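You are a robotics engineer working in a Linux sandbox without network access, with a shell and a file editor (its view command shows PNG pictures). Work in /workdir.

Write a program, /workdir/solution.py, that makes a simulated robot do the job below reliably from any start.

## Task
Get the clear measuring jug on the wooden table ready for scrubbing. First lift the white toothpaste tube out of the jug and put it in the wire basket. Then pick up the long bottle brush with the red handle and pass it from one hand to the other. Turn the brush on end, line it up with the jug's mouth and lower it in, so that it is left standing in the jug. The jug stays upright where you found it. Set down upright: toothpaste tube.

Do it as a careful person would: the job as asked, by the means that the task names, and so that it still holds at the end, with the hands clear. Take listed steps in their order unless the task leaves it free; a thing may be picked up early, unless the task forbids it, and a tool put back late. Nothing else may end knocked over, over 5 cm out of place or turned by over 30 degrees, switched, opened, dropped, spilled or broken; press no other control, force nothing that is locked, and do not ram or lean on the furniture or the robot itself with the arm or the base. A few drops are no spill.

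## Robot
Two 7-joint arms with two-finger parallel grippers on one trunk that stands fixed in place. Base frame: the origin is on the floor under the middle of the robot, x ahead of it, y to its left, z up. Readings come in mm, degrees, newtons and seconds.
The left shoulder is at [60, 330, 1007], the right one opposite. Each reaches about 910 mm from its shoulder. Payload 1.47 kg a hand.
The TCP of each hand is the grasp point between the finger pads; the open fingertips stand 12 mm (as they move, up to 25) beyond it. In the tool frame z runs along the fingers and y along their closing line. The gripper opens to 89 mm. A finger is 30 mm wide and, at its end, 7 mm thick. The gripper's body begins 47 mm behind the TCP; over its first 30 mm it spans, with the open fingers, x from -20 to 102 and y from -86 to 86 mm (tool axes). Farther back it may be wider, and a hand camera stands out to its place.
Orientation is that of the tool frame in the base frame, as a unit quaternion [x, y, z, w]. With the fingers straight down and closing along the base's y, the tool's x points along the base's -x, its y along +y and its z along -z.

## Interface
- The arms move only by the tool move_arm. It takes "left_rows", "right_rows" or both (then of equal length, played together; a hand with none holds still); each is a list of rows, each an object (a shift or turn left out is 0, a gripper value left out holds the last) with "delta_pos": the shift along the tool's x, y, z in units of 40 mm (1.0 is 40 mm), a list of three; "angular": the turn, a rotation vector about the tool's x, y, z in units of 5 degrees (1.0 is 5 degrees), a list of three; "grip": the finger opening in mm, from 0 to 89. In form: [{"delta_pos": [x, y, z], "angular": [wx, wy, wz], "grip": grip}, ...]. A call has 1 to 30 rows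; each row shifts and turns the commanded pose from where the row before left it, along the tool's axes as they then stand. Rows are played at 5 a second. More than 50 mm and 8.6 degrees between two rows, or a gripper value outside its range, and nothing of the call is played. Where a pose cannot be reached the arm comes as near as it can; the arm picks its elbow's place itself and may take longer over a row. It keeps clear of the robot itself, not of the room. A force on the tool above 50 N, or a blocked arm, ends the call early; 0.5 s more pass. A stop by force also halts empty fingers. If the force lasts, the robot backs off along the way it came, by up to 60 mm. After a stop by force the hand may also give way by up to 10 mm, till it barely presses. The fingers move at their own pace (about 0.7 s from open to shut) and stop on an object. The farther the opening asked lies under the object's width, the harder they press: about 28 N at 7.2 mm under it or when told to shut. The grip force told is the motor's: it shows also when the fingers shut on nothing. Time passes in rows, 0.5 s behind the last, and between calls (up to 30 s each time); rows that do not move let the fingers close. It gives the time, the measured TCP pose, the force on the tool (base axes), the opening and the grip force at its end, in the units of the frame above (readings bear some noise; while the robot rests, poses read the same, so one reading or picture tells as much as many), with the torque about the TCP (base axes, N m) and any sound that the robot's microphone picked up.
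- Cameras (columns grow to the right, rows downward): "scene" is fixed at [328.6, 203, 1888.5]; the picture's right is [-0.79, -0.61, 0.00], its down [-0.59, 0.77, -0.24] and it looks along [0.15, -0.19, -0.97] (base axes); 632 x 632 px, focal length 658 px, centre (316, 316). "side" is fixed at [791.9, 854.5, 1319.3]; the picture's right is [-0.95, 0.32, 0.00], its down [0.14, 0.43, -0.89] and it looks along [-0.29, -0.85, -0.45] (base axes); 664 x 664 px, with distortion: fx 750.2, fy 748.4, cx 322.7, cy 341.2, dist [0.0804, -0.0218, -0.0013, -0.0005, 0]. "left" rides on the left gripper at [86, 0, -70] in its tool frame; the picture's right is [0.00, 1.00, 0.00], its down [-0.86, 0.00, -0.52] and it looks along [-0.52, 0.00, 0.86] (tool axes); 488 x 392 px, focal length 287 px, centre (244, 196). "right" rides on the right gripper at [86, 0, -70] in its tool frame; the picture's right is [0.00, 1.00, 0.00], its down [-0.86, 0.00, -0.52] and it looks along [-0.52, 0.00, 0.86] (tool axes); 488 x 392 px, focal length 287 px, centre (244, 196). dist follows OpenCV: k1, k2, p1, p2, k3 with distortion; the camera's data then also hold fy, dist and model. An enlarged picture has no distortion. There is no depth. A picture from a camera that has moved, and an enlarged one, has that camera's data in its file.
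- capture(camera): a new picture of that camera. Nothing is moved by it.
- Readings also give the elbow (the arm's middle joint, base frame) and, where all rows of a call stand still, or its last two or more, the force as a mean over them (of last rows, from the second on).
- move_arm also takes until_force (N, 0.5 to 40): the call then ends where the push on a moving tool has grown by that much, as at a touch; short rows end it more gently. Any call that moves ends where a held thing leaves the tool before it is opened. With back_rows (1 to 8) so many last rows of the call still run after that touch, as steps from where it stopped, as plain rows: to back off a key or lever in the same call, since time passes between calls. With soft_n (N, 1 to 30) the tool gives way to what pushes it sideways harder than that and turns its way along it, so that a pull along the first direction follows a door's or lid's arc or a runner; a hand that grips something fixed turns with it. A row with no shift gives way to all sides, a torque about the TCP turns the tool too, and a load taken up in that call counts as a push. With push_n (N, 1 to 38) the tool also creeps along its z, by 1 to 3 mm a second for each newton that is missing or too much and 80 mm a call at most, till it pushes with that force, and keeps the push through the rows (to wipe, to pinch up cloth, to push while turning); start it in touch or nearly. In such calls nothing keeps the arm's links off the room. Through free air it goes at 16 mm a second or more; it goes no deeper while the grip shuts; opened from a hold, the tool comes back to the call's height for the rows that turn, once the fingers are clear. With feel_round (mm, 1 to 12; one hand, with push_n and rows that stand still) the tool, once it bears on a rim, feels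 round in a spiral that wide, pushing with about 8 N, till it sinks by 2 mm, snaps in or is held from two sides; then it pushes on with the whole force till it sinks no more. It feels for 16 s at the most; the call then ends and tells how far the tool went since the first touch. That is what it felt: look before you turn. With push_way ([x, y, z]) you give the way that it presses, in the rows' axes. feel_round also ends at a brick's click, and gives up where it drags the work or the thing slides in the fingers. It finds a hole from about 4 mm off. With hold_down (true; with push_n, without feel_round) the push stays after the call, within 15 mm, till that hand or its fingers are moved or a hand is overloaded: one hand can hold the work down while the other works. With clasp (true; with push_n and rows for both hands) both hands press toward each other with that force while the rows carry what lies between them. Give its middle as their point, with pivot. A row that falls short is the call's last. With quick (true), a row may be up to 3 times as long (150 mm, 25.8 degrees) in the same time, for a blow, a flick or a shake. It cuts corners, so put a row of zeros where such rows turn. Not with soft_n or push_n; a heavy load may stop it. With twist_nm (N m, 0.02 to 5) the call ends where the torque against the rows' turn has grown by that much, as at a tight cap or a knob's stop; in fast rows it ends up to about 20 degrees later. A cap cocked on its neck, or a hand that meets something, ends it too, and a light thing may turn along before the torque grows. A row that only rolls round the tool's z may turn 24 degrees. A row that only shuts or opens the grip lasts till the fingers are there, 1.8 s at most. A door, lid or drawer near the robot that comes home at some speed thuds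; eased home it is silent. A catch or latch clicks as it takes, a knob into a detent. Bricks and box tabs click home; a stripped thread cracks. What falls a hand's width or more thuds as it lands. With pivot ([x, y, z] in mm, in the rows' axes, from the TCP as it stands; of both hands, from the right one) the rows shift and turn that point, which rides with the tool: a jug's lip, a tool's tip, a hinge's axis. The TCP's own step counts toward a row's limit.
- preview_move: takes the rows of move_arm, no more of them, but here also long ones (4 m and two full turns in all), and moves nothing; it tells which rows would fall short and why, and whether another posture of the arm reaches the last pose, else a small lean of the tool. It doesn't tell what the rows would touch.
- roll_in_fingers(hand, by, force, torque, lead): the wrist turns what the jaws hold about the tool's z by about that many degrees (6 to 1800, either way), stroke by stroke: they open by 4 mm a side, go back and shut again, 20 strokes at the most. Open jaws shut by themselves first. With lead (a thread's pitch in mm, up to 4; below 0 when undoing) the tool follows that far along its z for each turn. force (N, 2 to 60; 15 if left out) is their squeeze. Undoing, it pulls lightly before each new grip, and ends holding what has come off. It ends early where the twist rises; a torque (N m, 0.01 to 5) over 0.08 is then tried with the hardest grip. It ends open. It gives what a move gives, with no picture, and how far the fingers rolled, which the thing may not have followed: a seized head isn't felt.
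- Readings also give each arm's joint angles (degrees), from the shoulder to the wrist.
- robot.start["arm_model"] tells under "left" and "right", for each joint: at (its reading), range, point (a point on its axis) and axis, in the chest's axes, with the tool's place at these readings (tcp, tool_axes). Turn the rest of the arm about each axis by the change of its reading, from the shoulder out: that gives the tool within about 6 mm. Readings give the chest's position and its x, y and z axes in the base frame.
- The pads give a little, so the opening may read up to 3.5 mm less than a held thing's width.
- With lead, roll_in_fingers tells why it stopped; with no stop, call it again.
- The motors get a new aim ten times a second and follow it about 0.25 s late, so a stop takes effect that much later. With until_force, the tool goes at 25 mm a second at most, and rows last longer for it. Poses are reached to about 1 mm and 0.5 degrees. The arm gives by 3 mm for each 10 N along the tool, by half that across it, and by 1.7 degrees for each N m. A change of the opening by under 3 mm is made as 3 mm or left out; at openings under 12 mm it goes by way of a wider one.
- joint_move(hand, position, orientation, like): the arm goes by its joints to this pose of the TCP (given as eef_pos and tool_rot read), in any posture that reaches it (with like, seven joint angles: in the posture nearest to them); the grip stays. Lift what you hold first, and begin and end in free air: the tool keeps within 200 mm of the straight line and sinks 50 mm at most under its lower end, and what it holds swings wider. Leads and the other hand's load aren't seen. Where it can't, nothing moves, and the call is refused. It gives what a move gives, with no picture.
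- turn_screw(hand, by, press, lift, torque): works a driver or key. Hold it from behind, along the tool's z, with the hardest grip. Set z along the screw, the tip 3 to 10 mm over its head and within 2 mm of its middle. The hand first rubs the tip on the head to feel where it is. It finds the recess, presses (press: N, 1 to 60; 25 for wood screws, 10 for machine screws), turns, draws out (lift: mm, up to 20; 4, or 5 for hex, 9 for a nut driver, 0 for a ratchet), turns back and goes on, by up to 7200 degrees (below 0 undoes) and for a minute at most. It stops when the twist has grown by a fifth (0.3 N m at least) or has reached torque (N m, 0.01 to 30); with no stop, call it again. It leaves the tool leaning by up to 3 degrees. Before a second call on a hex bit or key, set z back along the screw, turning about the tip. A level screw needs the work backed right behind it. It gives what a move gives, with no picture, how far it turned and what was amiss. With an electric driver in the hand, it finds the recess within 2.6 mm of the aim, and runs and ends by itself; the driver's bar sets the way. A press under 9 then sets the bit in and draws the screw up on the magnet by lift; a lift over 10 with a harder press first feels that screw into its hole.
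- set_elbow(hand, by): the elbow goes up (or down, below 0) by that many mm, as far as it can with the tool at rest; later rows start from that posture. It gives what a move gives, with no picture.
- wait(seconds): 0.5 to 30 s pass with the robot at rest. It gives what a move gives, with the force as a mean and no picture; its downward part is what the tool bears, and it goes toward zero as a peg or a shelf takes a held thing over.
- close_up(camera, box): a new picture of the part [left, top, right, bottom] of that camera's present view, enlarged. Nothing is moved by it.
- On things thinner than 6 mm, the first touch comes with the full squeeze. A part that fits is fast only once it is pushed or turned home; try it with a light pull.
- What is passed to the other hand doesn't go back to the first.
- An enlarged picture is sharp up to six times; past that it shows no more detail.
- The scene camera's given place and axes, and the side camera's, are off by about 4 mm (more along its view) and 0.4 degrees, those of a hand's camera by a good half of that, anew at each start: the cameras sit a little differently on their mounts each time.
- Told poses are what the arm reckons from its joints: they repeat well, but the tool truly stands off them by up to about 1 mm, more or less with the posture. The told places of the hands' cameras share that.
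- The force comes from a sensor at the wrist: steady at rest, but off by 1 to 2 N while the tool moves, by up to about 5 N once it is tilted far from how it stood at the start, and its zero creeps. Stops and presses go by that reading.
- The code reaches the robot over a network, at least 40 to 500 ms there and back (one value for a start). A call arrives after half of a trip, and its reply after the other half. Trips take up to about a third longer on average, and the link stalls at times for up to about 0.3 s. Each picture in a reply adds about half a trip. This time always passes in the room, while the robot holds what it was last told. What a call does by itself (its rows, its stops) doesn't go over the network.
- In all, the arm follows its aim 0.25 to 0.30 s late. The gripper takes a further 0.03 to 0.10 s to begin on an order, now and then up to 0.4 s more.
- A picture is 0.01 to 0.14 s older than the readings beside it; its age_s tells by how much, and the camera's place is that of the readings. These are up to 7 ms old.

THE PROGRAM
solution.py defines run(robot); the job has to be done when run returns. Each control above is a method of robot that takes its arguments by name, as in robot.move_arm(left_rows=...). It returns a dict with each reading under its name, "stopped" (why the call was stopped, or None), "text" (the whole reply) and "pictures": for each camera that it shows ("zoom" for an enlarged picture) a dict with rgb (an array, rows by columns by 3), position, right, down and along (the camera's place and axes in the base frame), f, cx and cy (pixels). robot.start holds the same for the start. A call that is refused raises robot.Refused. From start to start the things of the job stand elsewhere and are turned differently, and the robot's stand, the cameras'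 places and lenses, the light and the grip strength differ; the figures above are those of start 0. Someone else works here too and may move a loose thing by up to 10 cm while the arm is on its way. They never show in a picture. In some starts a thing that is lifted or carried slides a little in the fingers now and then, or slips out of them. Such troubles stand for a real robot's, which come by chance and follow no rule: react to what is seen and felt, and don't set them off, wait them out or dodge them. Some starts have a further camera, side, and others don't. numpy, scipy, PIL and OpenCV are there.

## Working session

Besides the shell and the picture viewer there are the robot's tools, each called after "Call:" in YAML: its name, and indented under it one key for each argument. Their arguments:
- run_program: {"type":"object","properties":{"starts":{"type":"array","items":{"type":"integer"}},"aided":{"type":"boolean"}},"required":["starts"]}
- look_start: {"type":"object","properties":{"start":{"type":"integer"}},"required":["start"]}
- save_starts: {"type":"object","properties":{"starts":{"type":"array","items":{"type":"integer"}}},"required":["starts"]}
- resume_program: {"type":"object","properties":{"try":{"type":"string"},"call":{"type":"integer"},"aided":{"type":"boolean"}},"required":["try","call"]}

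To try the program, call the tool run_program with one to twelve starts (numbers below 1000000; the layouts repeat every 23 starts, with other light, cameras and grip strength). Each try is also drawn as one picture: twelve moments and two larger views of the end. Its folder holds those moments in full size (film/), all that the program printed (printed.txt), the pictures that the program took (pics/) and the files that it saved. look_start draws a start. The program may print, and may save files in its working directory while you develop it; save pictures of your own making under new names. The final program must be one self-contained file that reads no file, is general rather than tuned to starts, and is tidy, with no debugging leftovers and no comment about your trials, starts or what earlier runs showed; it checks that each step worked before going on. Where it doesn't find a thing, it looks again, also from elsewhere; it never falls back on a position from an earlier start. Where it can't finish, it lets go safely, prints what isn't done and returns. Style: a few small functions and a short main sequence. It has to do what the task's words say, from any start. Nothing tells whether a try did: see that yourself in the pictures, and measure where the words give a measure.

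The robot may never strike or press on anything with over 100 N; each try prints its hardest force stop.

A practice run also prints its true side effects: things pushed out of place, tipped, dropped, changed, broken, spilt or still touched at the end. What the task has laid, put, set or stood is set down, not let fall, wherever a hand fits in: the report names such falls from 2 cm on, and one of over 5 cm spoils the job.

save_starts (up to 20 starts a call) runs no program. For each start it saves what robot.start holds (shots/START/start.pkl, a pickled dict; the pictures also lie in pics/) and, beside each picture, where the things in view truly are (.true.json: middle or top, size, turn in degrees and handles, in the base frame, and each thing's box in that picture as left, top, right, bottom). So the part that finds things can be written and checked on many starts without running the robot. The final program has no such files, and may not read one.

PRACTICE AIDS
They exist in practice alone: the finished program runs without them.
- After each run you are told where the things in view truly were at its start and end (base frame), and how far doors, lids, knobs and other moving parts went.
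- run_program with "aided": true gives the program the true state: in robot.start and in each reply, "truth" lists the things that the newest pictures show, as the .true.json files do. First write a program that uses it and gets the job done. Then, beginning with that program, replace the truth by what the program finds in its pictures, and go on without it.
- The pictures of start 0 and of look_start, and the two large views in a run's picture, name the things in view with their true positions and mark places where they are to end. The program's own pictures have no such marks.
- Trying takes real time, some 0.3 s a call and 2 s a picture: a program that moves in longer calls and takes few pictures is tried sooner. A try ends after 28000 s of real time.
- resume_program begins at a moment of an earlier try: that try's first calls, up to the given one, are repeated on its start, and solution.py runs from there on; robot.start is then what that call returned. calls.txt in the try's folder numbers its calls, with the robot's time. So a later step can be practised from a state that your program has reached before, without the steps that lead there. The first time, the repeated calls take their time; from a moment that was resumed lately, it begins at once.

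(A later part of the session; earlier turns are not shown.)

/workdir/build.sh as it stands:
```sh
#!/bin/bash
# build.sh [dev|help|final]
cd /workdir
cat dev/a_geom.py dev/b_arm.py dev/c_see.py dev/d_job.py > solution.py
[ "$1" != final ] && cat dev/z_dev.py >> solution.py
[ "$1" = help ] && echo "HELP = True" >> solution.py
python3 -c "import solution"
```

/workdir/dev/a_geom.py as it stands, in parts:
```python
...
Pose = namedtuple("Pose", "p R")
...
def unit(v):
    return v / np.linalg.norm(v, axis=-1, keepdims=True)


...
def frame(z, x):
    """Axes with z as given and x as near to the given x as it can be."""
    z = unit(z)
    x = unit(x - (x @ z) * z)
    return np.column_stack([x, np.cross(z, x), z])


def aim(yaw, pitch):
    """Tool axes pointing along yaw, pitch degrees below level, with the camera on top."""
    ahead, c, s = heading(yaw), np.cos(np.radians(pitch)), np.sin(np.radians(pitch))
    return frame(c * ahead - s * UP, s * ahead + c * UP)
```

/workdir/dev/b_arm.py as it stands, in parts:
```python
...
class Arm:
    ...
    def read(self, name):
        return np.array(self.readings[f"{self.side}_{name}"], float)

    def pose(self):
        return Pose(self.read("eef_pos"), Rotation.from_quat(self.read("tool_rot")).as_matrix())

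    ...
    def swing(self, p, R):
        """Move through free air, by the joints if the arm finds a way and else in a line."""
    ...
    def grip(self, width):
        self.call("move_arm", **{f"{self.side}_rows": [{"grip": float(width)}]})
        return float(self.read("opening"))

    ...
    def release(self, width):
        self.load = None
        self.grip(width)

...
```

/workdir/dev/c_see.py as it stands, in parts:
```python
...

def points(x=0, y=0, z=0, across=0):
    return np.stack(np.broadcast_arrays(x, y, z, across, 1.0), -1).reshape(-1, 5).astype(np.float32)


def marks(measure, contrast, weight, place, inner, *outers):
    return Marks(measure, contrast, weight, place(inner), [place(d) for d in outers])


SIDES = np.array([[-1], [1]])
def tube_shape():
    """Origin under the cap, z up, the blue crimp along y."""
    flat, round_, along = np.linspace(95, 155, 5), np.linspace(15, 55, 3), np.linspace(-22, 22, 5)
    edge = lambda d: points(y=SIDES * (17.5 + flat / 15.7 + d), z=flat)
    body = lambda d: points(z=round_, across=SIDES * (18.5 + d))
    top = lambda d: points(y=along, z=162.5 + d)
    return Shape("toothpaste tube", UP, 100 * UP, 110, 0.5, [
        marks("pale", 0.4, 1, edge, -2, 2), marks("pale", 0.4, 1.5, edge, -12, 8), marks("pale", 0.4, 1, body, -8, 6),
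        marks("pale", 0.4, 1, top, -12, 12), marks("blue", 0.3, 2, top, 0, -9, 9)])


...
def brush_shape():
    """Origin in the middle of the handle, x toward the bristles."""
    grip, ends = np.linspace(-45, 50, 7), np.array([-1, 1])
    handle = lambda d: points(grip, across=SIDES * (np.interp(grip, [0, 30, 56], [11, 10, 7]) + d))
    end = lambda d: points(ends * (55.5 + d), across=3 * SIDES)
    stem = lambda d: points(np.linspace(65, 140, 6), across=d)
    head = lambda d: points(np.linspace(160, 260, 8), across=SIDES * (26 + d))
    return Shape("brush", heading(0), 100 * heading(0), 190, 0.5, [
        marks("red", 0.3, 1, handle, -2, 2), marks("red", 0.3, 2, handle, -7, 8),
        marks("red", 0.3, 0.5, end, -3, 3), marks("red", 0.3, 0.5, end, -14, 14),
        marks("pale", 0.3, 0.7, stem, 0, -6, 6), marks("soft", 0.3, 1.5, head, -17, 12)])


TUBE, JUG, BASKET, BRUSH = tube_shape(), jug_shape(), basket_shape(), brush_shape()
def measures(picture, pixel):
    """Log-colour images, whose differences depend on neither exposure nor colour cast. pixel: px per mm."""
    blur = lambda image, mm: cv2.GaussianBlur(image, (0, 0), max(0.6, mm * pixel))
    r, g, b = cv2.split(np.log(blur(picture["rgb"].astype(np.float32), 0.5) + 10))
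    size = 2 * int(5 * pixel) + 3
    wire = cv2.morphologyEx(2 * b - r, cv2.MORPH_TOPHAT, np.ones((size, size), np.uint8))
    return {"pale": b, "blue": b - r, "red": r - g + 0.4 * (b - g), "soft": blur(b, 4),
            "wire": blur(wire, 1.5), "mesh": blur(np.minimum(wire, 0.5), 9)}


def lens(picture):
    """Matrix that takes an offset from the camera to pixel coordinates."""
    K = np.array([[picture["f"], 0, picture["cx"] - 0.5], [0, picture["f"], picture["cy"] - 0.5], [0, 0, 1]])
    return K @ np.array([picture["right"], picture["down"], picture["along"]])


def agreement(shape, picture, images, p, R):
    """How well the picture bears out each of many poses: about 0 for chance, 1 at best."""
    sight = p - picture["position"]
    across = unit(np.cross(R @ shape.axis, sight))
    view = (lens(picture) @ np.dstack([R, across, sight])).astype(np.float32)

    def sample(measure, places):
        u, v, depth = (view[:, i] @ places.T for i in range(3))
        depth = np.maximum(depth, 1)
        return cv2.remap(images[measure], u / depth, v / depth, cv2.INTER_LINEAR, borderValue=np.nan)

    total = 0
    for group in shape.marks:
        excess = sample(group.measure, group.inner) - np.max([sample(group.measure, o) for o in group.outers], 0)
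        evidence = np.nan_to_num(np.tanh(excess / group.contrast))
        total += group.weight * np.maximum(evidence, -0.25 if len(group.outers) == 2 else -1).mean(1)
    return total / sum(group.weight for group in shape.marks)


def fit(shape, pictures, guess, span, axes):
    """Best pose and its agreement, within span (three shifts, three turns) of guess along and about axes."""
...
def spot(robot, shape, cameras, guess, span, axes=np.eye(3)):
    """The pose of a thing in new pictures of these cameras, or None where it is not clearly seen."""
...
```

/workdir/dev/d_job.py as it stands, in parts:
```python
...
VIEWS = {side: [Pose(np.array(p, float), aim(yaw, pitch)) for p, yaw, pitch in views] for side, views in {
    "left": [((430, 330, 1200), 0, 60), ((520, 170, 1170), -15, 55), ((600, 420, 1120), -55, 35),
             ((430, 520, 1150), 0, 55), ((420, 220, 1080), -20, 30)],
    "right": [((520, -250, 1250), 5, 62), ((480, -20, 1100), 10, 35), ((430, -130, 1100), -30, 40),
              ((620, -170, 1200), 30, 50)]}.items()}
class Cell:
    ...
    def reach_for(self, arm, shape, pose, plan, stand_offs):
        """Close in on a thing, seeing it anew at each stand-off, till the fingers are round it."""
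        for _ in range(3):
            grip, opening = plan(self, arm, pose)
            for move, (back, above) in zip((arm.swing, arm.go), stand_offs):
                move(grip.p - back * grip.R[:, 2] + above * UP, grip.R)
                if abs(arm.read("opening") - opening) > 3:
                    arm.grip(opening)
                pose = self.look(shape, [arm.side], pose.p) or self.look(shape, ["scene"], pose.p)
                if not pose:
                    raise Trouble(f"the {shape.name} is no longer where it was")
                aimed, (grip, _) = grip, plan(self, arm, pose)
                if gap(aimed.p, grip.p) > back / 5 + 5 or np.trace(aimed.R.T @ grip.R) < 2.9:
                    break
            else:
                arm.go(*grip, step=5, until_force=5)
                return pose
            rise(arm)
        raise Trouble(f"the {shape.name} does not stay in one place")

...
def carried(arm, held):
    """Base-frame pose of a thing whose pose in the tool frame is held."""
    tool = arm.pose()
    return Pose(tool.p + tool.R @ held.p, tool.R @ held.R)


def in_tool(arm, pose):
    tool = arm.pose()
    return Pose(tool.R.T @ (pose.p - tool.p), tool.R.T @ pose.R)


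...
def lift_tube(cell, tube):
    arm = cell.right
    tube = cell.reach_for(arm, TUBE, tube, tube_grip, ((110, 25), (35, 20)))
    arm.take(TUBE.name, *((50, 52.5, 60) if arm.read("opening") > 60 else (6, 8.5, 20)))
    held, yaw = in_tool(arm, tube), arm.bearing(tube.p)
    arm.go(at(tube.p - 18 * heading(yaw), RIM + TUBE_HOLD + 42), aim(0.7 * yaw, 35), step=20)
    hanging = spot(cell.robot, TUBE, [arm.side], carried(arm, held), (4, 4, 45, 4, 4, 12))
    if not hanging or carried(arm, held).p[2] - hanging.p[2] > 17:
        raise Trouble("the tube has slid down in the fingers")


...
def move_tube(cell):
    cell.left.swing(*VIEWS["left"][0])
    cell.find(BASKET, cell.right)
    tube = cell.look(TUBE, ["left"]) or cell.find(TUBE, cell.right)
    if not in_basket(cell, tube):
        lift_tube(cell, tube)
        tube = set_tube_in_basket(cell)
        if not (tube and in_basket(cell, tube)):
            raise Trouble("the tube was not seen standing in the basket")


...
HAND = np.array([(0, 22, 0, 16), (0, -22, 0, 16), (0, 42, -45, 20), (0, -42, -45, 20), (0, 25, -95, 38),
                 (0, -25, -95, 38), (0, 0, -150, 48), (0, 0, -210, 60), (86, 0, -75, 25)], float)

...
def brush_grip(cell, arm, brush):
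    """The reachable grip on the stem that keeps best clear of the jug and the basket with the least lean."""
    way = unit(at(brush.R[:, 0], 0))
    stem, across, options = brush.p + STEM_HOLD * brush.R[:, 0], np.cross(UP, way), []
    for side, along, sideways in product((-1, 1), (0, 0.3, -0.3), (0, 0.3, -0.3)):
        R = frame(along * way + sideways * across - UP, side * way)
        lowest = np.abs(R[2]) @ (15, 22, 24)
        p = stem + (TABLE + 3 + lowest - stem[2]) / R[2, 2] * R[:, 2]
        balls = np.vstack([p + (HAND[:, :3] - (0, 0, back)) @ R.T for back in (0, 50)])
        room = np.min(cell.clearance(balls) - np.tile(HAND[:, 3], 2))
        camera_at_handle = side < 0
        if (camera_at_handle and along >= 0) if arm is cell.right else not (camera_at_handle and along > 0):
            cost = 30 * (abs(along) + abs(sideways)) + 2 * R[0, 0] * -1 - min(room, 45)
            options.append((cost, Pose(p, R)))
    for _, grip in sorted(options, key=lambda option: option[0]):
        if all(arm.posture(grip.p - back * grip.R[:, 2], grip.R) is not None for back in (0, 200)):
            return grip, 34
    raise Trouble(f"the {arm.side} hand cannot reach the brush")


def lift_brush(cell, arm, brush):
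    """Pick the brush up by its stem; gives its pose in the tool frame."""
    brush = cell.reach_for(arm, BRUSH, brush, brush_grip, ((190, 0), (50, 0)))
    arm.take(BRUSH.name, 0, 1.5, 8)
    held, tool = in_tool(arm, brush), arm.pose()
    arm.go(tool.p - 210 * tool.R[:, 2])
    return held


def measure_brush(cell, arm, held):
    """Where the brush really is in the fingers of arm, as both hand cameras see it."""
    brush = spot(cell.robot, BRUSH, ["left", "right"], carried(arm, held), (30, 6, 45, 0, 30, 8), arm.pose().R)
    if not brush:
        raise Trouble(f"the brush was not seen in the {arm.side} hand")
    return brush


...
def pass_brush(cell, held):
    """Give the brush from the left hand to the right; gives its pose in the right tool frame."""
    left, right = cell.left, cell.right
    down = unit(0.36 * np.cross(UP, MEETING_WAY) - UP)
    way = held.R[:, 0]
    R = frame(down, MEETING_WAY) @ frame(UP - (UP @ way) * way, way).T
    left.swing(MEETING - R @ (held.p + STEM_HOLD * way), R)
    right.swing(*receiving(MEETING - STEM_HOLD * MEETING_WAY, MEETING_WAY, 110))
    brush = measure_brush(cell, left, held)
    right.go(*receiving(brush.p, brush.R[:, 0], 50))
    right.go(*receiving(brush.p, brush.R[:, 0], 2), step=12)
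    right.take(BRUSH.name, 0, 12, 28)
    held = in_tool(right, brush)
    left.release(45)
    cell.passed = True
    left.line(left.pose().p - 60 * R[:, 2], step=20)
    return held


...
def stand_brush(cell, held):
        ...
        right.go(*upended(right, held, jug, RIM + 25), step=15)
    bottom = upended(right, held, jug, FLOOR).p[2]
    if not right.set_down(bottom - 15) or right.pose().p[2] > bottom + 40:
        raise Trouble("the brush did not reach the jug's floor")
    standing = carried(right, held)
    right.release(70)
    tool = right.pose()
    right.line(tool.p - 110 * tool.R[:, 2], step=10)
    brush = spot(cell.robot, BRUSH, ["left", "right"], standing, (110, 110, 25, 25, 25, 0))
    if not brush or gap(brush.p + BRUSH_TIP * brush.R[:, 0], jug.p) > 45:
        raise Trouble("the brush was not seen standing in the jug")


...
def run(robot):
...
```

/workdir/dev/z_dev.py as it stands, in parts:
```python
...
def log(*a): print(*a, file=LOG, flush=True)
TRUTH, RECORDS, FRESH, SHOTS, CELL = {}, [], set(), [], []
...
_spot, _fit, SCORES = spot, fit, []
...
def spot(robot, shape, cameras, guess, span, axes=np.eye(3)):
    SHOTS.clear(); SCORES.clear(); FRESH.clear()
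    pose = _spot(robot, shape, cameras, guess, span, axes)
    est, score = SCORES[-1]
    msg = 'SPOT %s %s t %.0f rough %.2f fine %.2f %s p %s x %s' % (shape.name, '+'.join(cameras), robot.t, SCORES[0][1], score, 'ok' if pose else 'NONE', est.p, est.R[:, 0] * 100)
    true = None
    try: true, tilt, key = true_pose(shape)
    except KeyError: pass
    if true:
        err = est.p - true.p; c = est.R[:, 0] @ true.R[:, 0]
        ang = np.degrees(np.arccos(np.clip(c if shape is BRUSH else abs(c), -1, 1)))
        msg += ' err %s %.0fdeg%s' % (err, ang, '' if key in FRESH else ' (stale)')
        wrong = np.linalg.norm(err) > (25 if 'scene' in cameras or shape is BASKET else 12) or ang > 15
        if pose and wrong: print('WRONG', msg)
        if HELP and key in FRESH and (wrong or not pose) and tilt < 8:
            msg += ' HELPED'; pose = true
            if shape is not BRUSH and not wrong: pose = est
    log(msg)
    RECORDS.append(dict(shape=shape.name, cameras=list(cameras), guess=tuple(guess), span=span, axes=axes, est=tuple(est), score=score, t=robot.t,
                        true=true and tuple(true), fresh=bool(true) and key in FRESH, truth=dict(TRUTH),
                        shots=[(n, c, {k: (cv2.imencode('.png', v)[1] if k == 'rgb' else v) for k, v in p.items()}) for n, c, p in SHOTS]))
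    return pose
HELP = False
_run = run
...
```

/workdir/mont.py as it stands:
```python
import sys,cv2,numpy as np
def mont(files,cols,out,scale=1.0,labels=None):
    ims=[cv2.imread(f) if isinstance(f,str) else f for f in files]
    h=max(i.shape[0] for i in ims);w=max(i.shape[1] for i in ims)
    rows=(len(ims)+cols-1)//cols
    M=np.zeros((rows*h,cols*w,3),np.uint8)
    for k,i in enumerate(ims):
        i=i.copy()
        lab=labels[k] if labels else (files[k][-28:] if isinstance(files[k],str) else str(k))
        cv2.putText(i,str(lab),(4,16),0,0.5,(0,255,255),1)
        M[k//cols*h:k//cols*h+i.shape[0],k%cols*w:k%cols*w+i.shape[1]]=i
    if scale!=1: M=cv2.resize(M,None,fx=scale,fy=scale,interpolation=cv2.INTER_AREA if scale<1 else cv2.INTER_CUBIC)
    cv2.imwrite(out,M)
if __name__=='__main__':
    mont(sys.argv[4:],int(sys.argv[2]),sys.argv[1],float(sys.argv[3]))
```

```bash
cd /workdir && cut -c1-200 runs/016_start5/log.txt; ls -la runs/016_start5
```

```text
joint_move left t 3.7 [ 430.   329.8 1200.3] F [ 0.2  0.1 -0.2] op 88.7 0.0 q [  1 -41  -1 125  -1  66   1] out 136  
joint_move right t 7.3 [ 519.9 -250.2 1250.1] F [0.3 0.5 0. ] op 88.7 0.1 q [ -6 -19  13  99   3  71   2] out 123  
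SPOT basket right t 7 rough 1.00 fine 1.00 ok p [ 596. -284.  750.] x [43.3 90.1  0. ] err [1. 2. 0.] 0deg
SPOT toothpaste tube left t 7 rough 0.52 fine 0.55 ok p [538.9 244.3 754. ] x [ 89.5 -44.6   0. ] err [-241.1  148.3    0.5] 27deg HELPED
joint_move right t 11.7 [690.1  95.5 990.7] F [-0.1  0.7 -0.1] op 88.7 0.1 q [ 43  35  -5  82 -64  33  87] out -20  
move_arm right t 12.8 [690.1  95.5 991.6] F [-0.1  0.5  0.1] op 72.0 0.1 q [ 43  35  -5  82 -64  33  87] out -20  
SPOT toothpaste tube right t 13 rough 0.94 fine 0.94 ok p [781.   96.9 754. ] x [100.    1.7   0. ] err [1.  0.9 0.5] 1deg
move_arm right t 15.2 [752.6  96.5 943.7] F [0.  0.3 0.1] op 72.0 0.0 q [ 38  49  -4  68 -61  29  82] out -31  
SPOT toothpaste tube right t 15 rough 0.88 fine 0.89 ok p [779.8  97.  754. ] x [100.    0.6   0. ] err [-0.2  1.   0.5] 0deg
move_arm right t 18.7 [779.3  97.2 904.1] F [0.  0.6 0.1] op 72.0 0.1 q [ 36  59  -4  57 -60  29  80] out -38  
move_arm right t 20.6 [779.1  97.3 904. ] F [ 0.   0.3 -0.1] op 55.3 17.1 q [ 37  59  -4  57 -59  29  80] out -38  
move_arm right t 23.3 [ 764.8   87.8 1092.3] F [-0.3  0.6 -2.1] op 55.3 16.3 q [ 20  41  18  66 -43  25  37] out 31  
SPOT toothpaste tube right t 23 rough 0.58 fine 0.58 ok p [764.2  91.2 969.8] x [86.2 50.7  0. ] err [-1.8  4.2 27.3] 9deg HELPED
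joint_move right t 26.1 [ 613.1 -266.4 1091.5] F [-0.2  0.5 -1.9] op 55.3 16.6 q [ -5 -13  14 137  20   1 -16] out 125  
SPOT basket right t 26 rough 0.43 fine 0.43 ok p [ 593.5 -284.6  750. ] x [44.9 89.4  0. ] err [-1.5  1.4  0. ] 1deg
move_arm right t 28.7 [ 614.5 -266.1  948.6] F [ 0.   0.6 -1.3] op 55.3 16.2 q [ 37   7 -33 146 -10 -27  10] out 115  
wait right t 29.9 [ 614.6 -265.8  948.9] F [-0.2  0.6 -1.2] op 55.3 16.9 q [ 37   7 -33 146 -10 -27  10] out 116  
move_arm right t 33.2 [ 614.9 -265.8  904.5] F [-0.2  0.2  0.5] op 55.3 16.6 q [ 33  16 -30 145 -12 -36  15] out 94 stopped in row 13 (right hand): the force on the tool changed by as much as was aske
wait right t 34.3 [ 614.9 -265.8  904.5] F [-0.1  0.3  0.4] op 55.3 16.0 q [ 33  16 -30 145 -12 -35  15] out 94  
move_arm right t 35.4 [ 614.8 -265.8  904.4] F [-0.2  0.2  0.3] op 74.9 0.0 q [ 33  16 -30 145 -12 -35  15] out 94  
move_arm right t 37.0 [ 614.5 -266.5 1000.7] F [0.1 0.3 0.4] op 74.9 0.1 q [ 39  -3 -30 144   9 -17  -8] out 140  
joint_move right t 38.9 [ 523.6 -275.7 1049.6] F [-0.4  0.6  0.2] op 74.9 0.1 q [  1 -27  16 154  50  -3 -39] out 123  
SPOT toothpaste tube right t 39 rough 0.97 fine 0.99 ok p [ 616.4 -264.2  754. ] x [99.6  8.9  0. ] err [ 0.4  2.8 -0.5] 2deg
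joint_move right t 44.0 [ 473.7 -154.1 1109.5] F [-0.6  0.2  0.2] op 74.9 0.0 q [ -8 -21   6 159 -52 -50 127] out 126  
move_arm right t 45.2 [ 473.9 -154.3 1110.4] F [-0.1  0.3 -0.1] op 54.7 0.1 q [ -8 -21   6 159 -52 -50 126] out 126  
SPOT jug left t 45 rough 0.31 fine 0.32 NONE p [538.9 213.9 750. ] x [100.   0.   0.] err [-241.1  117.9    0. ] 0deg HELPED
SPOT brush left t 45 rough 0.79 fine 0.82 ok p [720.7 209.2 762. ] x [-99.2   9.8   7.8] err [ 1.7 -1.8 -1. ] 2deg
joint_move left t 51.5 [636.3 217.1 967. ] F [ 0.  -0.2  0.2] op 88.7 0.1 q [ -10   25   26   87  -12   71 -167] out 130  
move_arm left t 53.2 [636.1 217.2 967.1] F [0.1 0.  0. ] op 34.0 0.2 q [ -10   25   26   87  -12   71 -167] out 131  
SPOT brush left t 53 rough 0.61 fine 0.61 ok p [728.  209.8 762. ] x [-99.   11.4   7.8] err [ 9.  -1.2 -1. ] 1deg
move_arm left t 55.9 [644.  219.2 827. ] F [ 0.4 -0.2  0.1] op 34.0 0.1 q [  -9   35   24   95  -17   54 -165] out 125  
SPOT brush left t 56 rough 0.60 fine 0.60 ok p [721.2 210.8 762. ] x [-99.1  10.7   7.8] err [ 2.2 -0.2 -1. ] 2deg
move_arm left t 58.8 [643.1 219.7 999.8] F [-0.1 -0.4 -0.1] op 34.0 0.0 q [ -10   26   27   80  -12   77 -169] out 130  
joint_move left t 63.3 [637.  219.7 966.8] F [ 0.   0.3 -0.1] op 34.0 0.1 q [10 23  1 86  0 70  5] out 167  
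SPOT brush left t 63 rough 0.73 fine 0.73 ok p [717.6 209.5 762. ] x [-98.9  12.2   7.8] err [-1.4 -1.5 -1. ] 1deg
move_arm left t 66.0 [634.2 220.5 827.9] F [ 0.1 -0.4  0.6] op 34.0 0.1 q [10 31  1 99 -1 50  5] out 172  
SPOT brush left t 66 rough 0.67 fine 0.67 ok p [713.1 210.2 762. ] x [-98.9  12.1   7.8] err [-5.9 -0.8 -1. ] 1deg
move_arm left t 69.7 [628.2 220.1 776.6] F [ 0.3 -0.1 -0.3] op 34.0 0.1 q [ 10  35   1 102  -1  44   5] out 175  
move_arm left t 71.3 [628.  219.9 776.4] F [-0.1  0.1 -0.3] op 3.2 24.9 q [ 10  35   1 102  -1  44   5] out 175  
move_arm left t 73.8 [627.5 220.1 986.7] F [ 0.3  0.1 -1.2] op 3.2 24.7 q [10 21  2 87 -1 72  5] out 165  
joint_move left t 76.0 [ 561.2  167.1 1027.3] F [ 0.1  0.1 -0.9] op 3.2 25.3 q [  8  22   5  77  13  95 -57] out 164  
joint_move right t 78.2 [ 504.3   13.9 1040.6] F [-0.4  0.5  0.2] op 54.7 0.0 q [ 35   8   6 147   7 -55  89] out 61  
SPOT brush left+right t 78 rough 0.55 fine 0.55 ok p [ 590.4   81.3 1022. ] x [-30.8  94.3  12.4] err [-0.6  1.3  1. ] 2deg
move_arm right t 80.5 [ 552.4   45.1 1028.5] F [-0.2  0.7  0.3] op 54.7 0.0 q [ 35  19   7 135  11 -55  93] out 29  
move_arm right t 82.0 [ 591.5   69.8 1021.7] F [-0.4  0.6  0.3] op 54.7 0.1 q [ 35  26   6 124  10 -52  92] out 13  
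move_arm right t 84.1 [ 591.7   69.6 1021.4] F [-0.2  1.4 -1.3] op 18.8 27.2 q [ 35  26   6 124  11 -52  90] out 12  
move_arm left t 86.4 [ 562.   167.1 1032.9] F [-0.1 -0.3 -0.1] op 44.8 0.0 q [  8  23   5  76  12  96 -57] out 165  
move_arm left t 87.9 [ 578.5  178.8 1083.6] F [ 0.   0.2 -0.3] op 44.8 0.0 q [  6  29   5  58  12 107 -56] out 164  
joint_move left t 90.3 [ 429.6  470.  1200.7] F [ 0.1  0.5 -0.1] op 44.8 0.1 q [-27 -34  -8 123  29  68 -59] out 174  
joint_move right t 93.1 [ 677.5   -0.8 1230.6] F [-0.1  0.8 -0.3] op 17.3 27.7 q [ 11  12  10 103 -38 -19 132] out 103  
REFUSED joint_move {'hand': 'right', 'position': [677.6582915053051, -0.892648706894354, 1231.5701128739963], 'like': [22.822129700176244, 11.158982153159517, -4.111034520710419, 95.59713334978906, -6
joint_move right t 93.1 [ 677.5   -0.8 1230.6] F [-0.1  0.8 -0.3] op 17.3 27.7 q [ 11  12  10 103 -38 -19 132] out 103  
move_arm right t 97.5 [ 678.5   -0.7 1232.3] F [ 0.   0.7 -0.4] op 17.3 28.3 q [  2  12  19  92 -86  -5  80] out 112  
joint_move right t 99.6 [ 777.9   95.  1221. ] F [-0.3  0.7 -0.3] op 17.3 28.1 q [ 21  40  12  61 -31   3  22] out 35  
move_arm left t 101.0 [ 430.1  469.7 1200.5] F [ 0.3  0.4 -0.1] op 88.7 0.0 q [-27 -34  -8 123  29  68 -59] out 173  
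joint_move left t 103.2 [ 678.2  367.1 1139.8] F [0.1 0.  0.1] op 88.7 0.1 q [ -33   29    7   88   89   96 -116] out 33  
SPOT jug left t 103 rough 0.63 fine 0.67 ok p [777.   98.2 750. ] x [100.   0.   0.] err [-3.   2.2  0. ] 0deg
SPOT brush left+right t 103 rough 0.61 fine 0.61 ok p [ 780.1   97.1 1215.2] x [  6.8   5.1 -99.6] err [0.1 2.1 4.2] 6deg
move_arm right t 106.0 [ 775.2   96.4 1206.5] F [-0.2  0.7 -0.5] op 17.3 27.3 q [ 20  40  16  61 -30   9  19] out 36  
SPOT jug left t 106 rough 0.59 fine 0.66 ok p [777.   98.2 750. ] x [100.   0.   0.] err [-3.   2.2  0. ] 0deg
SPOT brush left+right t 106 rough 0.62 fine 0.62 ok p [ 775.1   97.4 1197.7] x [-10.1  -4.6 -99.4] err [-1.9  1.4  1.7] 3deg
move_arm right t 108.8 [ 775.6   96.7 1208.6] F [ 0.1  0.5 -0.4] op 17.3 27.7 q [ 23  40   7  64 -33  -2  25] out 33  
SPOT jug left t 109 rough 0.58 fine 0.68 ok p [776.8  98.2 750. ] x [100.   0.   0.] err [-3.2  2.2  0. ] 0deg
SPOT brush left+right t 109 rough 0.64 fine 0.62 ok p [ 777.2   98.9 1201.7] x [  6.8   4.9 -99.7] err [-1.8  1.9  2.7] 4deg
move_arm right t 111.3 [ 776.2   96.7 1207.3] F [-0.3  0.5 -0.8] op 17.3 27.9 q [ 20  40  15  62 -32   6  19] out 36  
SPOT jug left t 111 rough 0.60 fine 0.69 ok p [776.9  98.2 750. ] x [100.   0.   0.] err [-3.1  2.2  0. ] 0deg
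SPOT brush left+right t 111 rough 0.61 fine 0.61 ok p [ 776.1   98.1 1199.5] x [ -6.8  -4.2 -99.7] err [-1.9  1.1  2.5] 2deg
move_arm right t 113.9 [ 776.4   96.7 1207.7] F [-0.5  0.7 -0.6] op 17.3 28.2 q [ 23  40   8  64 -33  -2  25] out 34  
wait right t 115.0 [ 776.6   96.4 1207.5] F [-0.4  0.7 -0.3] op 17.3 27.7 q [ 23  40   8  64 -33  -2  25] out 34  
move_arm right t 121.9 [ 775.5   96.2 1087.9] F [-0.1  0.7 -0.4] op 17.3 28.5 q [ 37  46 -18  75 -25 -20  32] out -6  
move_arm right t 125.4 [ 775.8   96.4 1040. ] F [0.1 0.4 0.8] op 17.3 27.5 q [ 40  51 -22  76 -19 -26  30] out -25 stopped in row 14 (right hand): the force on the tool changed by as much as was asked
wait right t 126.5 [ 775.8   96.4 1040. ] F [-0.1  0.5  0.4] op 17.3 28.1 q [ 40  51 -22  76 -19 -26  30] out -25  
move_arm right t 127.9 [ 776.    96.2 1040.1] F [-0.2  0.5  0.1] op 70.5 0.0 q [ 40  51 -21  76 -20 -26  30] out -22  
move_arm right t 131.0 [ 683.1   40.2 1062.2] F [-0.3  0.4  0.1] op 70.5 0.0 q [ 51  30 -30 110 -15 -38  22] out -1  
SPOT brush left+right t 131 rough 0.79 fine 0.80 ok p [ 785.9   87.4 1025.9] x [  1.    7.6 -99.7] err [-3.1  1.4 -3.1] 3deg
total 13688
drwxr-xr-x  4 agent agent     4096 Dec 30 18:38 .
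drwxr-xr-x 28 agent agent     4096 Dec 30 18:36 ..
-rw-r--r--  1 agent agent     1808 Jan  1  1970 calls.txt
drwxr-xr-x  2 agent agent     4096 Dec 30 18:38 film
-rw-r--r--  1 agent agent  1286200 Jan  1  1970 film.png
-rw-r--r--  1 agent agent     9310 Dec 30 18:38 log.txt
drwxr-xr-x  2 agent agent     4096 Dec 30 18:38 pics
-rw-r--r--  1 agent agent      357 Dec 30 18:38 printed.txt
-rw-r--r--  1 agent agent 12656380 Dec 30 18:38 records.pkl
-rw-r--r--  1 agent agent    32240 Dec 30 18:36 solution.py
```

View /workdir/runs/016_start5/film.png

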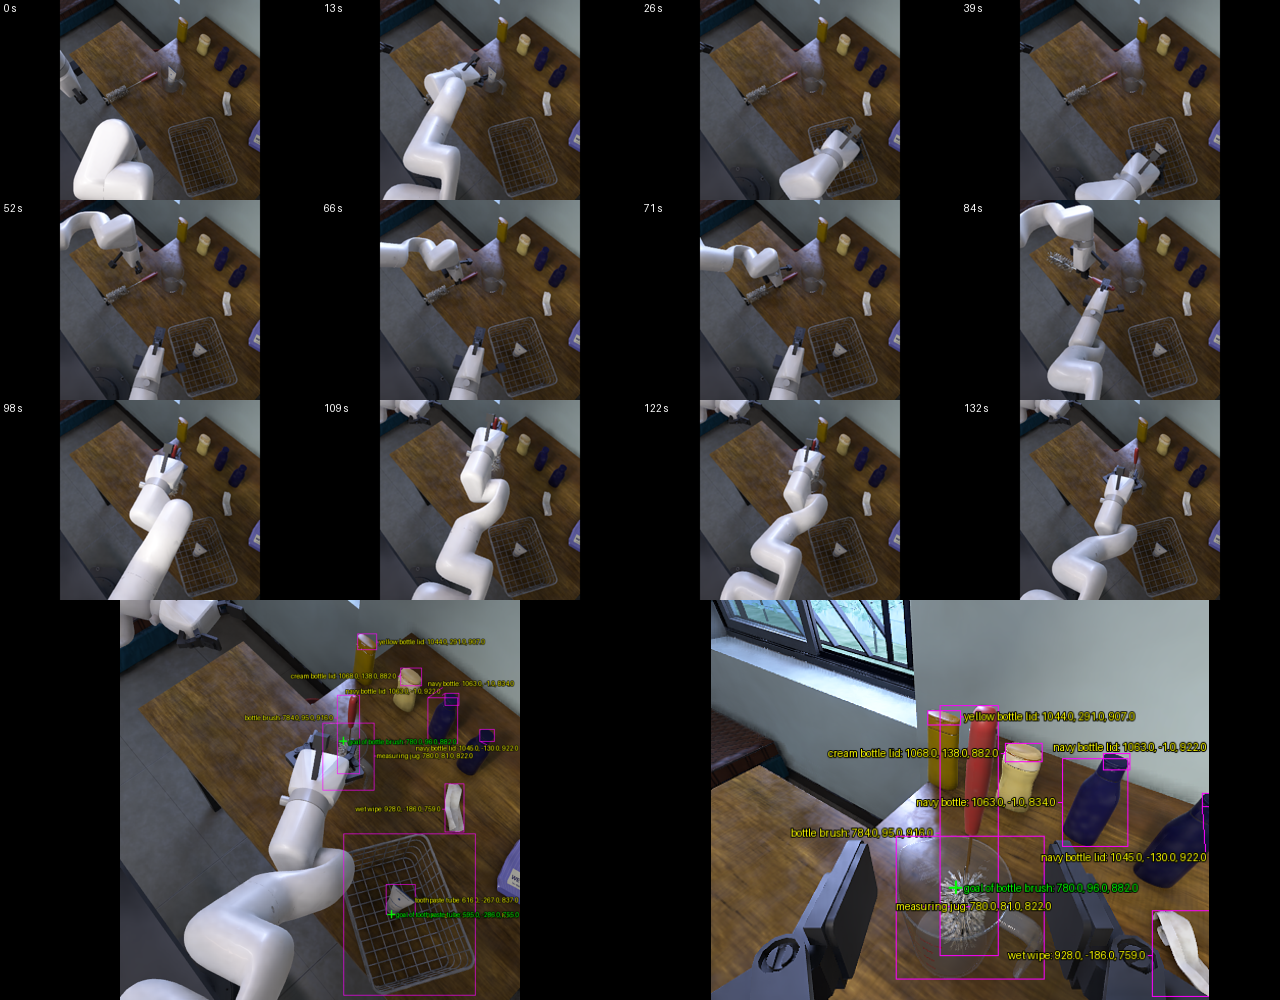

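```bash
cd /workdir && cat > rv.py <<'E'
import sys,time,pickle,glob
exec(open('dev/a_geom.py').read()+open('dev/c_see.py').read())
from mont import mont
np.set_printoptions(precision=1,suppress=True,linewidth=200)
SH={s.name:s for s in (TUBE,JUG,BASKET,BRUSH)}
def records(run):
    out=pickle.load(open(f'{run}/records.pkl','rb'))
    for i,r in enumerate(out): r['id']=f"{run.split('/')[-1]}#{i}"
    return out
def pic(shot):
    p=dict(shot[2]);p['rgb']=cv2.imdecode(p['rgb'],1)
    for k in ('position','right','down','along'): p[k]=np.array(p[k],float)
    return p
def overlay(shape,picture,pose,scale=1,im=None):
    if im is None: im=cv2.resize(picture['rgb'][:,:,::-1].copy(),None,fx=scale,fy=scale,interpolation=cv2.INTER_CUBIC)
    if pose is None: return im
    p,R=pose;sight=p-picture['position'];V=lens(picture)@np.column_stack([R,unit(np.cross(R@shape.axis,sight)),sight])
    for g in shape.marks:
        u=g.inner@V.T
        for a in u[u[:,2]>1]: cv2.circle(im,tuple(int(round(v)) for v in np.clip((a[:2]/a[2]+0.5)*scale-0.5,-99,9999)),1,(0,255,0),-1)
    return im
def show(recs,cols=4,scale=0.85,which='est',last=False):
    ims,labs=[],[]
    for r in recs:
        for s in (r['shots'][-len(r['cameras']):] if last else r['shots']):
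            im=overlay(SH[r['shape']],pic(s),r.get(which))
            if im.shape[0]>392: im=cv2.resize(im,None,fx=392/im.shape[0],fy=392/im.shape[0],interpolation=cv2.INTER_AREA)
            ims.append(im);labs.append('%s %s %.2f'%(r['id'],s[1],r['score']))
    mont(ims,cols,'v/a.png',scale,labs)
if __name__=='__main__':
    R=records(sys.argv[1]);show([R[int(i)] for i in sys.argv[2:]])
E
python3 rv.py runs/016_start5 1 4 5 7 10 13 15 17
```

```text
(no output)
```

View /workdir/v/a.png

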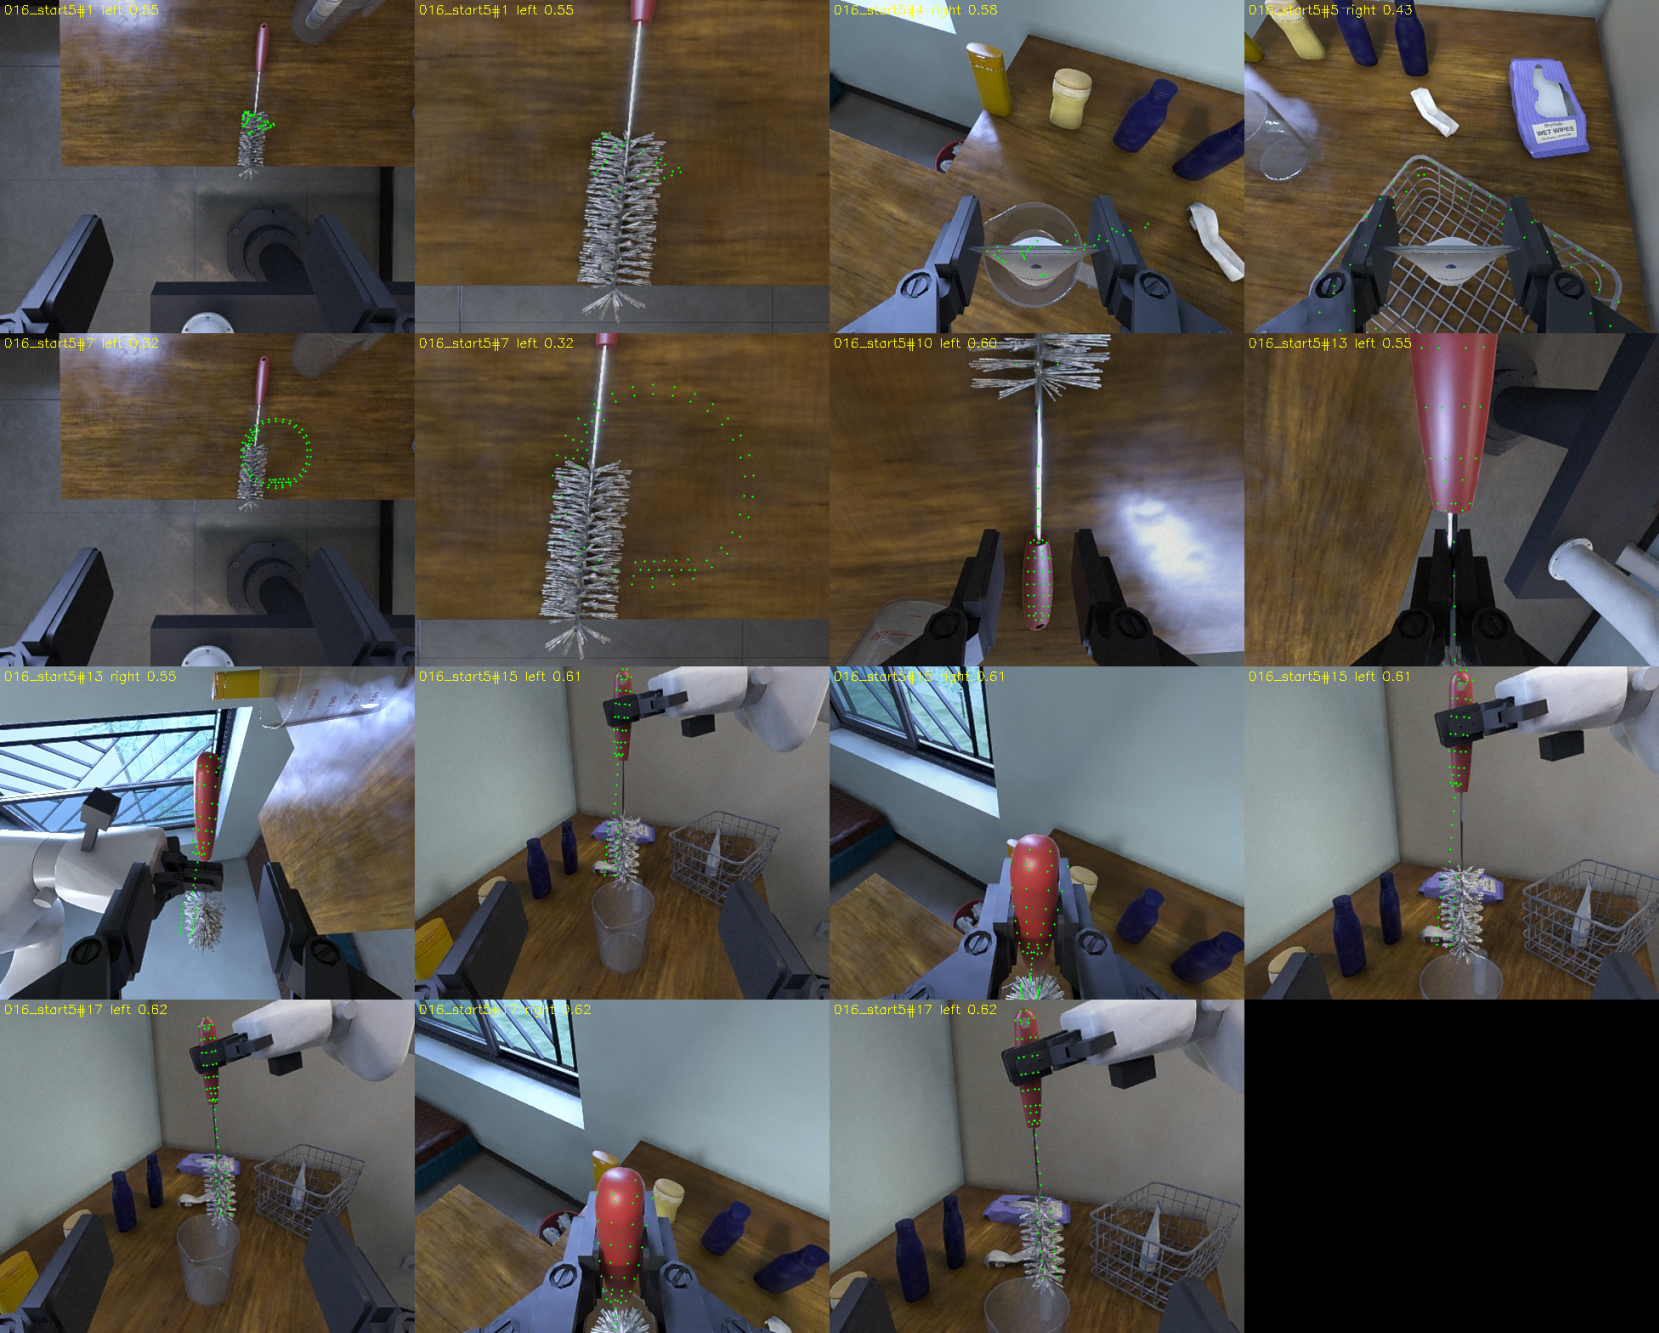

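```bash
cd /workdir && python3 - <<'E'
s=open('dev/c_see.py').read()
def rep(a,b):
    global s
    assert a in s,a
    s=s.replace(a,b)
rep('''def points(x=0, y=0, z=0, across=0):
    return np.stack(np.broadcast_arrays(x, y, z, across, 1.0), -1).reshape(-1, 5).astype(np.float32)''','''def points(x=0, y=0, z=0, across=0, near=0):
    return np.stack(np.broadcast_arrays(x, y, z, across, near, 1.0), -1).reshape(-1, 6).astype(np.float32)''')
rep('''    view = (lens(picture) @ np.dstack([R, across, sight])).astype(np.float32)''','''    view = (lens(picture) @ np.dstack([R, across, np.cross(R @ shape.axis, across), sight])).astype(np.float32)''')
rep('''marks("pale", 0.3, 0.7, stem, 0, -6, 6), marks("soft", 0.3, 1.5, head, -17, 12)])''','''marks("line", 0.2, 1, stem, 0, -7, 7), marks("busy", 0.1, 2, head, -12, 12)])''')
rep('''    return {"pale": b, "blue": b - r, "red": r - g + 0.4 * (b - g), "soft": blur(b, 4),''','''    detail = np.abs(g - cv2.medianBlur(picture["rgb"][..., 1].copy(), size | 1).__add__(10.0).astype(np.float32).__abs__().__pow__(1).view(np.float32).clip(1).__array__().astype(np.float32).__mul__(1).astype(np.float32).copy().__pos__()*0 - np.log(cv2.medianBlur(picture["rgb"][..., 1].copy(), size) + 10.0)).astype(np.float32)
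    return {"pale": b, "blue": b - r, "red": r - g + 0.4 * (b - g), "line": blur(detail, 1), "busy": blur(np.minimum(detail, 0.4), 4),''')
import re
s=re.sub(r'    detail = np.abs\(g - cv2.medianBlur.*\n','    detail = np.abs(g - np.log(cv2.medianBlur(picture["rgb"], size)[..., 1] + np.float32(10)))\n',s)
rep('''    top = lambda d: points(y=along, z=162.5 + d)
''','''    top = lambda d: points(y=along, z=162.5 + d)
    foot = lambda d: points(z=-d, across=7 * SIDES, near=16)
''')
rep('''marks("pale", 0.4, 1, top, -12, 12),''','''marks("pale", 0.4, 1, top, -12, 12), marks("pale", 0.4, 0.5, foot, -5, 6),''')
open('dev/c_see.py','w').write(s)
s=open('rv.py').read()
rep("np.column_stack([R,unit(np.cross(R@shape.axis,sight)),sight])","np.column_stack([R,unit(np.cross(R@shape.axis,sight)),np.cross(R@shape.axis,unit(np.cross(R@shape.axis,sight))),sight])")
open('rv.py','w').write(s)
s=open('dev/d_job.py').read()
rep('''    "left": [((430, 330, 1200), 0, 60), ((520, 170, 1170), -15, 55), ((600, 420, 1120), -55, 35),
             ((430, 520, 1150), 0, 55), ((420, 220, 1080), -20, 30)],''','''    "left": [((480, 260, 1200), -5, 48), ((520, 130, 1170), -15, 55), ((620, 420, 1120), -55, 35),
             ((450, 480, 1170), 0, 50), ((420, 220, 1080), -20, 30)],''')
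rep('''    cell.left.swing(*VIEWS["left"][0])
''','''    cell.left.swing(np.array([470.0, 350.0, 1110.0]), aim(-38, 15))
''')
rep('''hanging = spot(cell.robot, TUBE, [arm.side], carried(arm, held), (4, 4, 45, 4, 4, 12))
    if not hanging or carried''','''hanging = spot(cell.robot, TUBE, ["left"], carried(arm, held), (8, 8, 45, 3, 3, 5))
    if hanging and carried''')
rep('''cost = 30 * (abs(along) + abs(sideways)) + 2 * R[0, 0] * -1 - min(room, 45)''','''turn = np.degrees(Rotation.from_matrix(arm.pose().R.T @ R).magnitude())
            cost = 30 * (abs(along) + abs(sideways)) + 0.08 * turn - min(room, 45)''')
rep("np.trace(aimed.R.T @ grip.R) < 2.9","np.trace(aimed.R.T @ grip.R) < 2.8")
rep("(0, 0, -210, 60), (86, 0, -75, 25)]","(0, 0, -210, 60), (86, 0, -75, 25),\n                 (-55, 0, -125, 22)]")
rep('''    brush = spot(cell.robot, BRUSH, ["left", "right"], carried(arm, held), (30, 6, 45, 0, 30, 8), arm.pose().R)''','''    other = "left" if arm is cell.right else "right"
    brush = spot(cell.robot, BRUSH, [other], carried(arm, held), (30, 0, 45, 0, 30, 0), arm.pose().R)''')
rep('''    brush = spot(cell.robot, BRUSH, ["left", "right"], standing''','''    brush = spot(cell.robot, BRUSH, ["left", "right"], standing''')
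rep('''    held, tool = in_tool(arm, brush), arm.pose()
''','''    held, tool = pinched(arm, brush), arm.pose()
''')
rep('''    held = in_tool(right, brush)
    left.release(45)''','''    held = pinched(right, brush)
    left.release(45)''')
rep('''def lift_brush(''','''def pinched(arm, brush):
    """Pose of the brush in the tool frame, once the flat pads have drawn it into the plane between them."""
    held, flat = in_tool(arm, brush), np.array([1, 0, 1])
    return Pose(held.p * flat, frame(np.array([0.0, 1.0, 0.0]), held.R[:, 0]))


def lift_brush(''')
open('dev/d_job.py','w').write(s)
s=open('dev/z_dev.py').read()
rep('''    SHOTS.clear(); SCORES.clear(); FRESH.clear()
''','''    SHOTS.clear(); SCORES.clear(); FRESH.clear()
    if EXTRA and not np.array_equal(axes, np.eye(3)): robot.capture(camera='left' if cameras[0] == 'right' else 'right')
    if EXTRA and shape is TUBE and span[2]: robot.capture(camera='right')
    if EXTRA and shape in (BASKET, JUG) and cameras[0] != 'scene': robot.capture(camera='scene')
''')
rep("HELP = False","HELP = EXTRA = False")
rep("shape in (BASKET, JUG)","(shape is BASKET or shape is JUG)")
open('dev/z_dev.py','w').write(s)
s=open('build.sh').read()
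rep('"HELP = True"','"HELP = EXTRA = True"')
open('build.sh','w').write(s)
E
grep -n "detail" dev/c_see.py; ./build.sh help; python3 - <<'E'
from rv import *
R=records('runs/016_start5')
for i in (13,15,17,19,21):
    r=R[i];ps=[pic(s) for s in r['shots'] if s[1]==('right' if i==13 else 'left')]
    for p in ps:
        po,sc=fit(BRUSH,[p],Pose(*r['guess']),(30,0,45,0,30,0),r['axes']);print(i,'%.2f'%sc,po.p-r['true'][0],po.R[:,0]*100,r['true'][1][:,0]*100)
E
```

```text
74:    detail = np.abs(g - np.log(cv2.medianBlur(picture["rgb"], size)[..., 1] + np.float32(10)))
75:    return {"pale": b, "blue": b - r, "red": r - g + 0.4 * (b - g), "line": blur(detail, 1), "busy": blur(np.minimum(detail, 0.4), 4),
13 0.79 [-1.4  5.6  0.1] [-33.4  94.2   2.4] [-30.7  94.8   8.8]
15 0.66 [-1.   0.3 -0.3] [  -0.9   -0.8 -100. ] [ -3.5   4.4 -99.8]
15 0.67 [-1.2  0.2 -1.6] [  -0.2   -0.4 -100. ] [ -3.5   4.4 -99.8]
17 0.69 [-1.4  1.2  0.3] [ -7.6  -4.5 -99.6] [-10.6   0.  -99.4]
17 0.69 [-1.9  1.   1.3] [ -7.   -4.1 -99.7] [-10.6   0.  -99.4]
19 0.69 [-2.3  1.2 -2.5] [   1.3    1.1 -100. ] [ -0.9   4.4 -99.9]
19 0.66 [-2.4  1.3  1.7] [   2.2    1.7 -100. ] [ -0.9   4.4 -99.9]
21 0.70 [-1.3  1.1  2.3] [ -5.1  -3.3 -99.8] [ -7.   -0.9 -99.8]
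21 0.69 [-1.5  1.   3. ] [ -4.5  -3.  -99.9] [ -7.   -0.9 -99.8]
```

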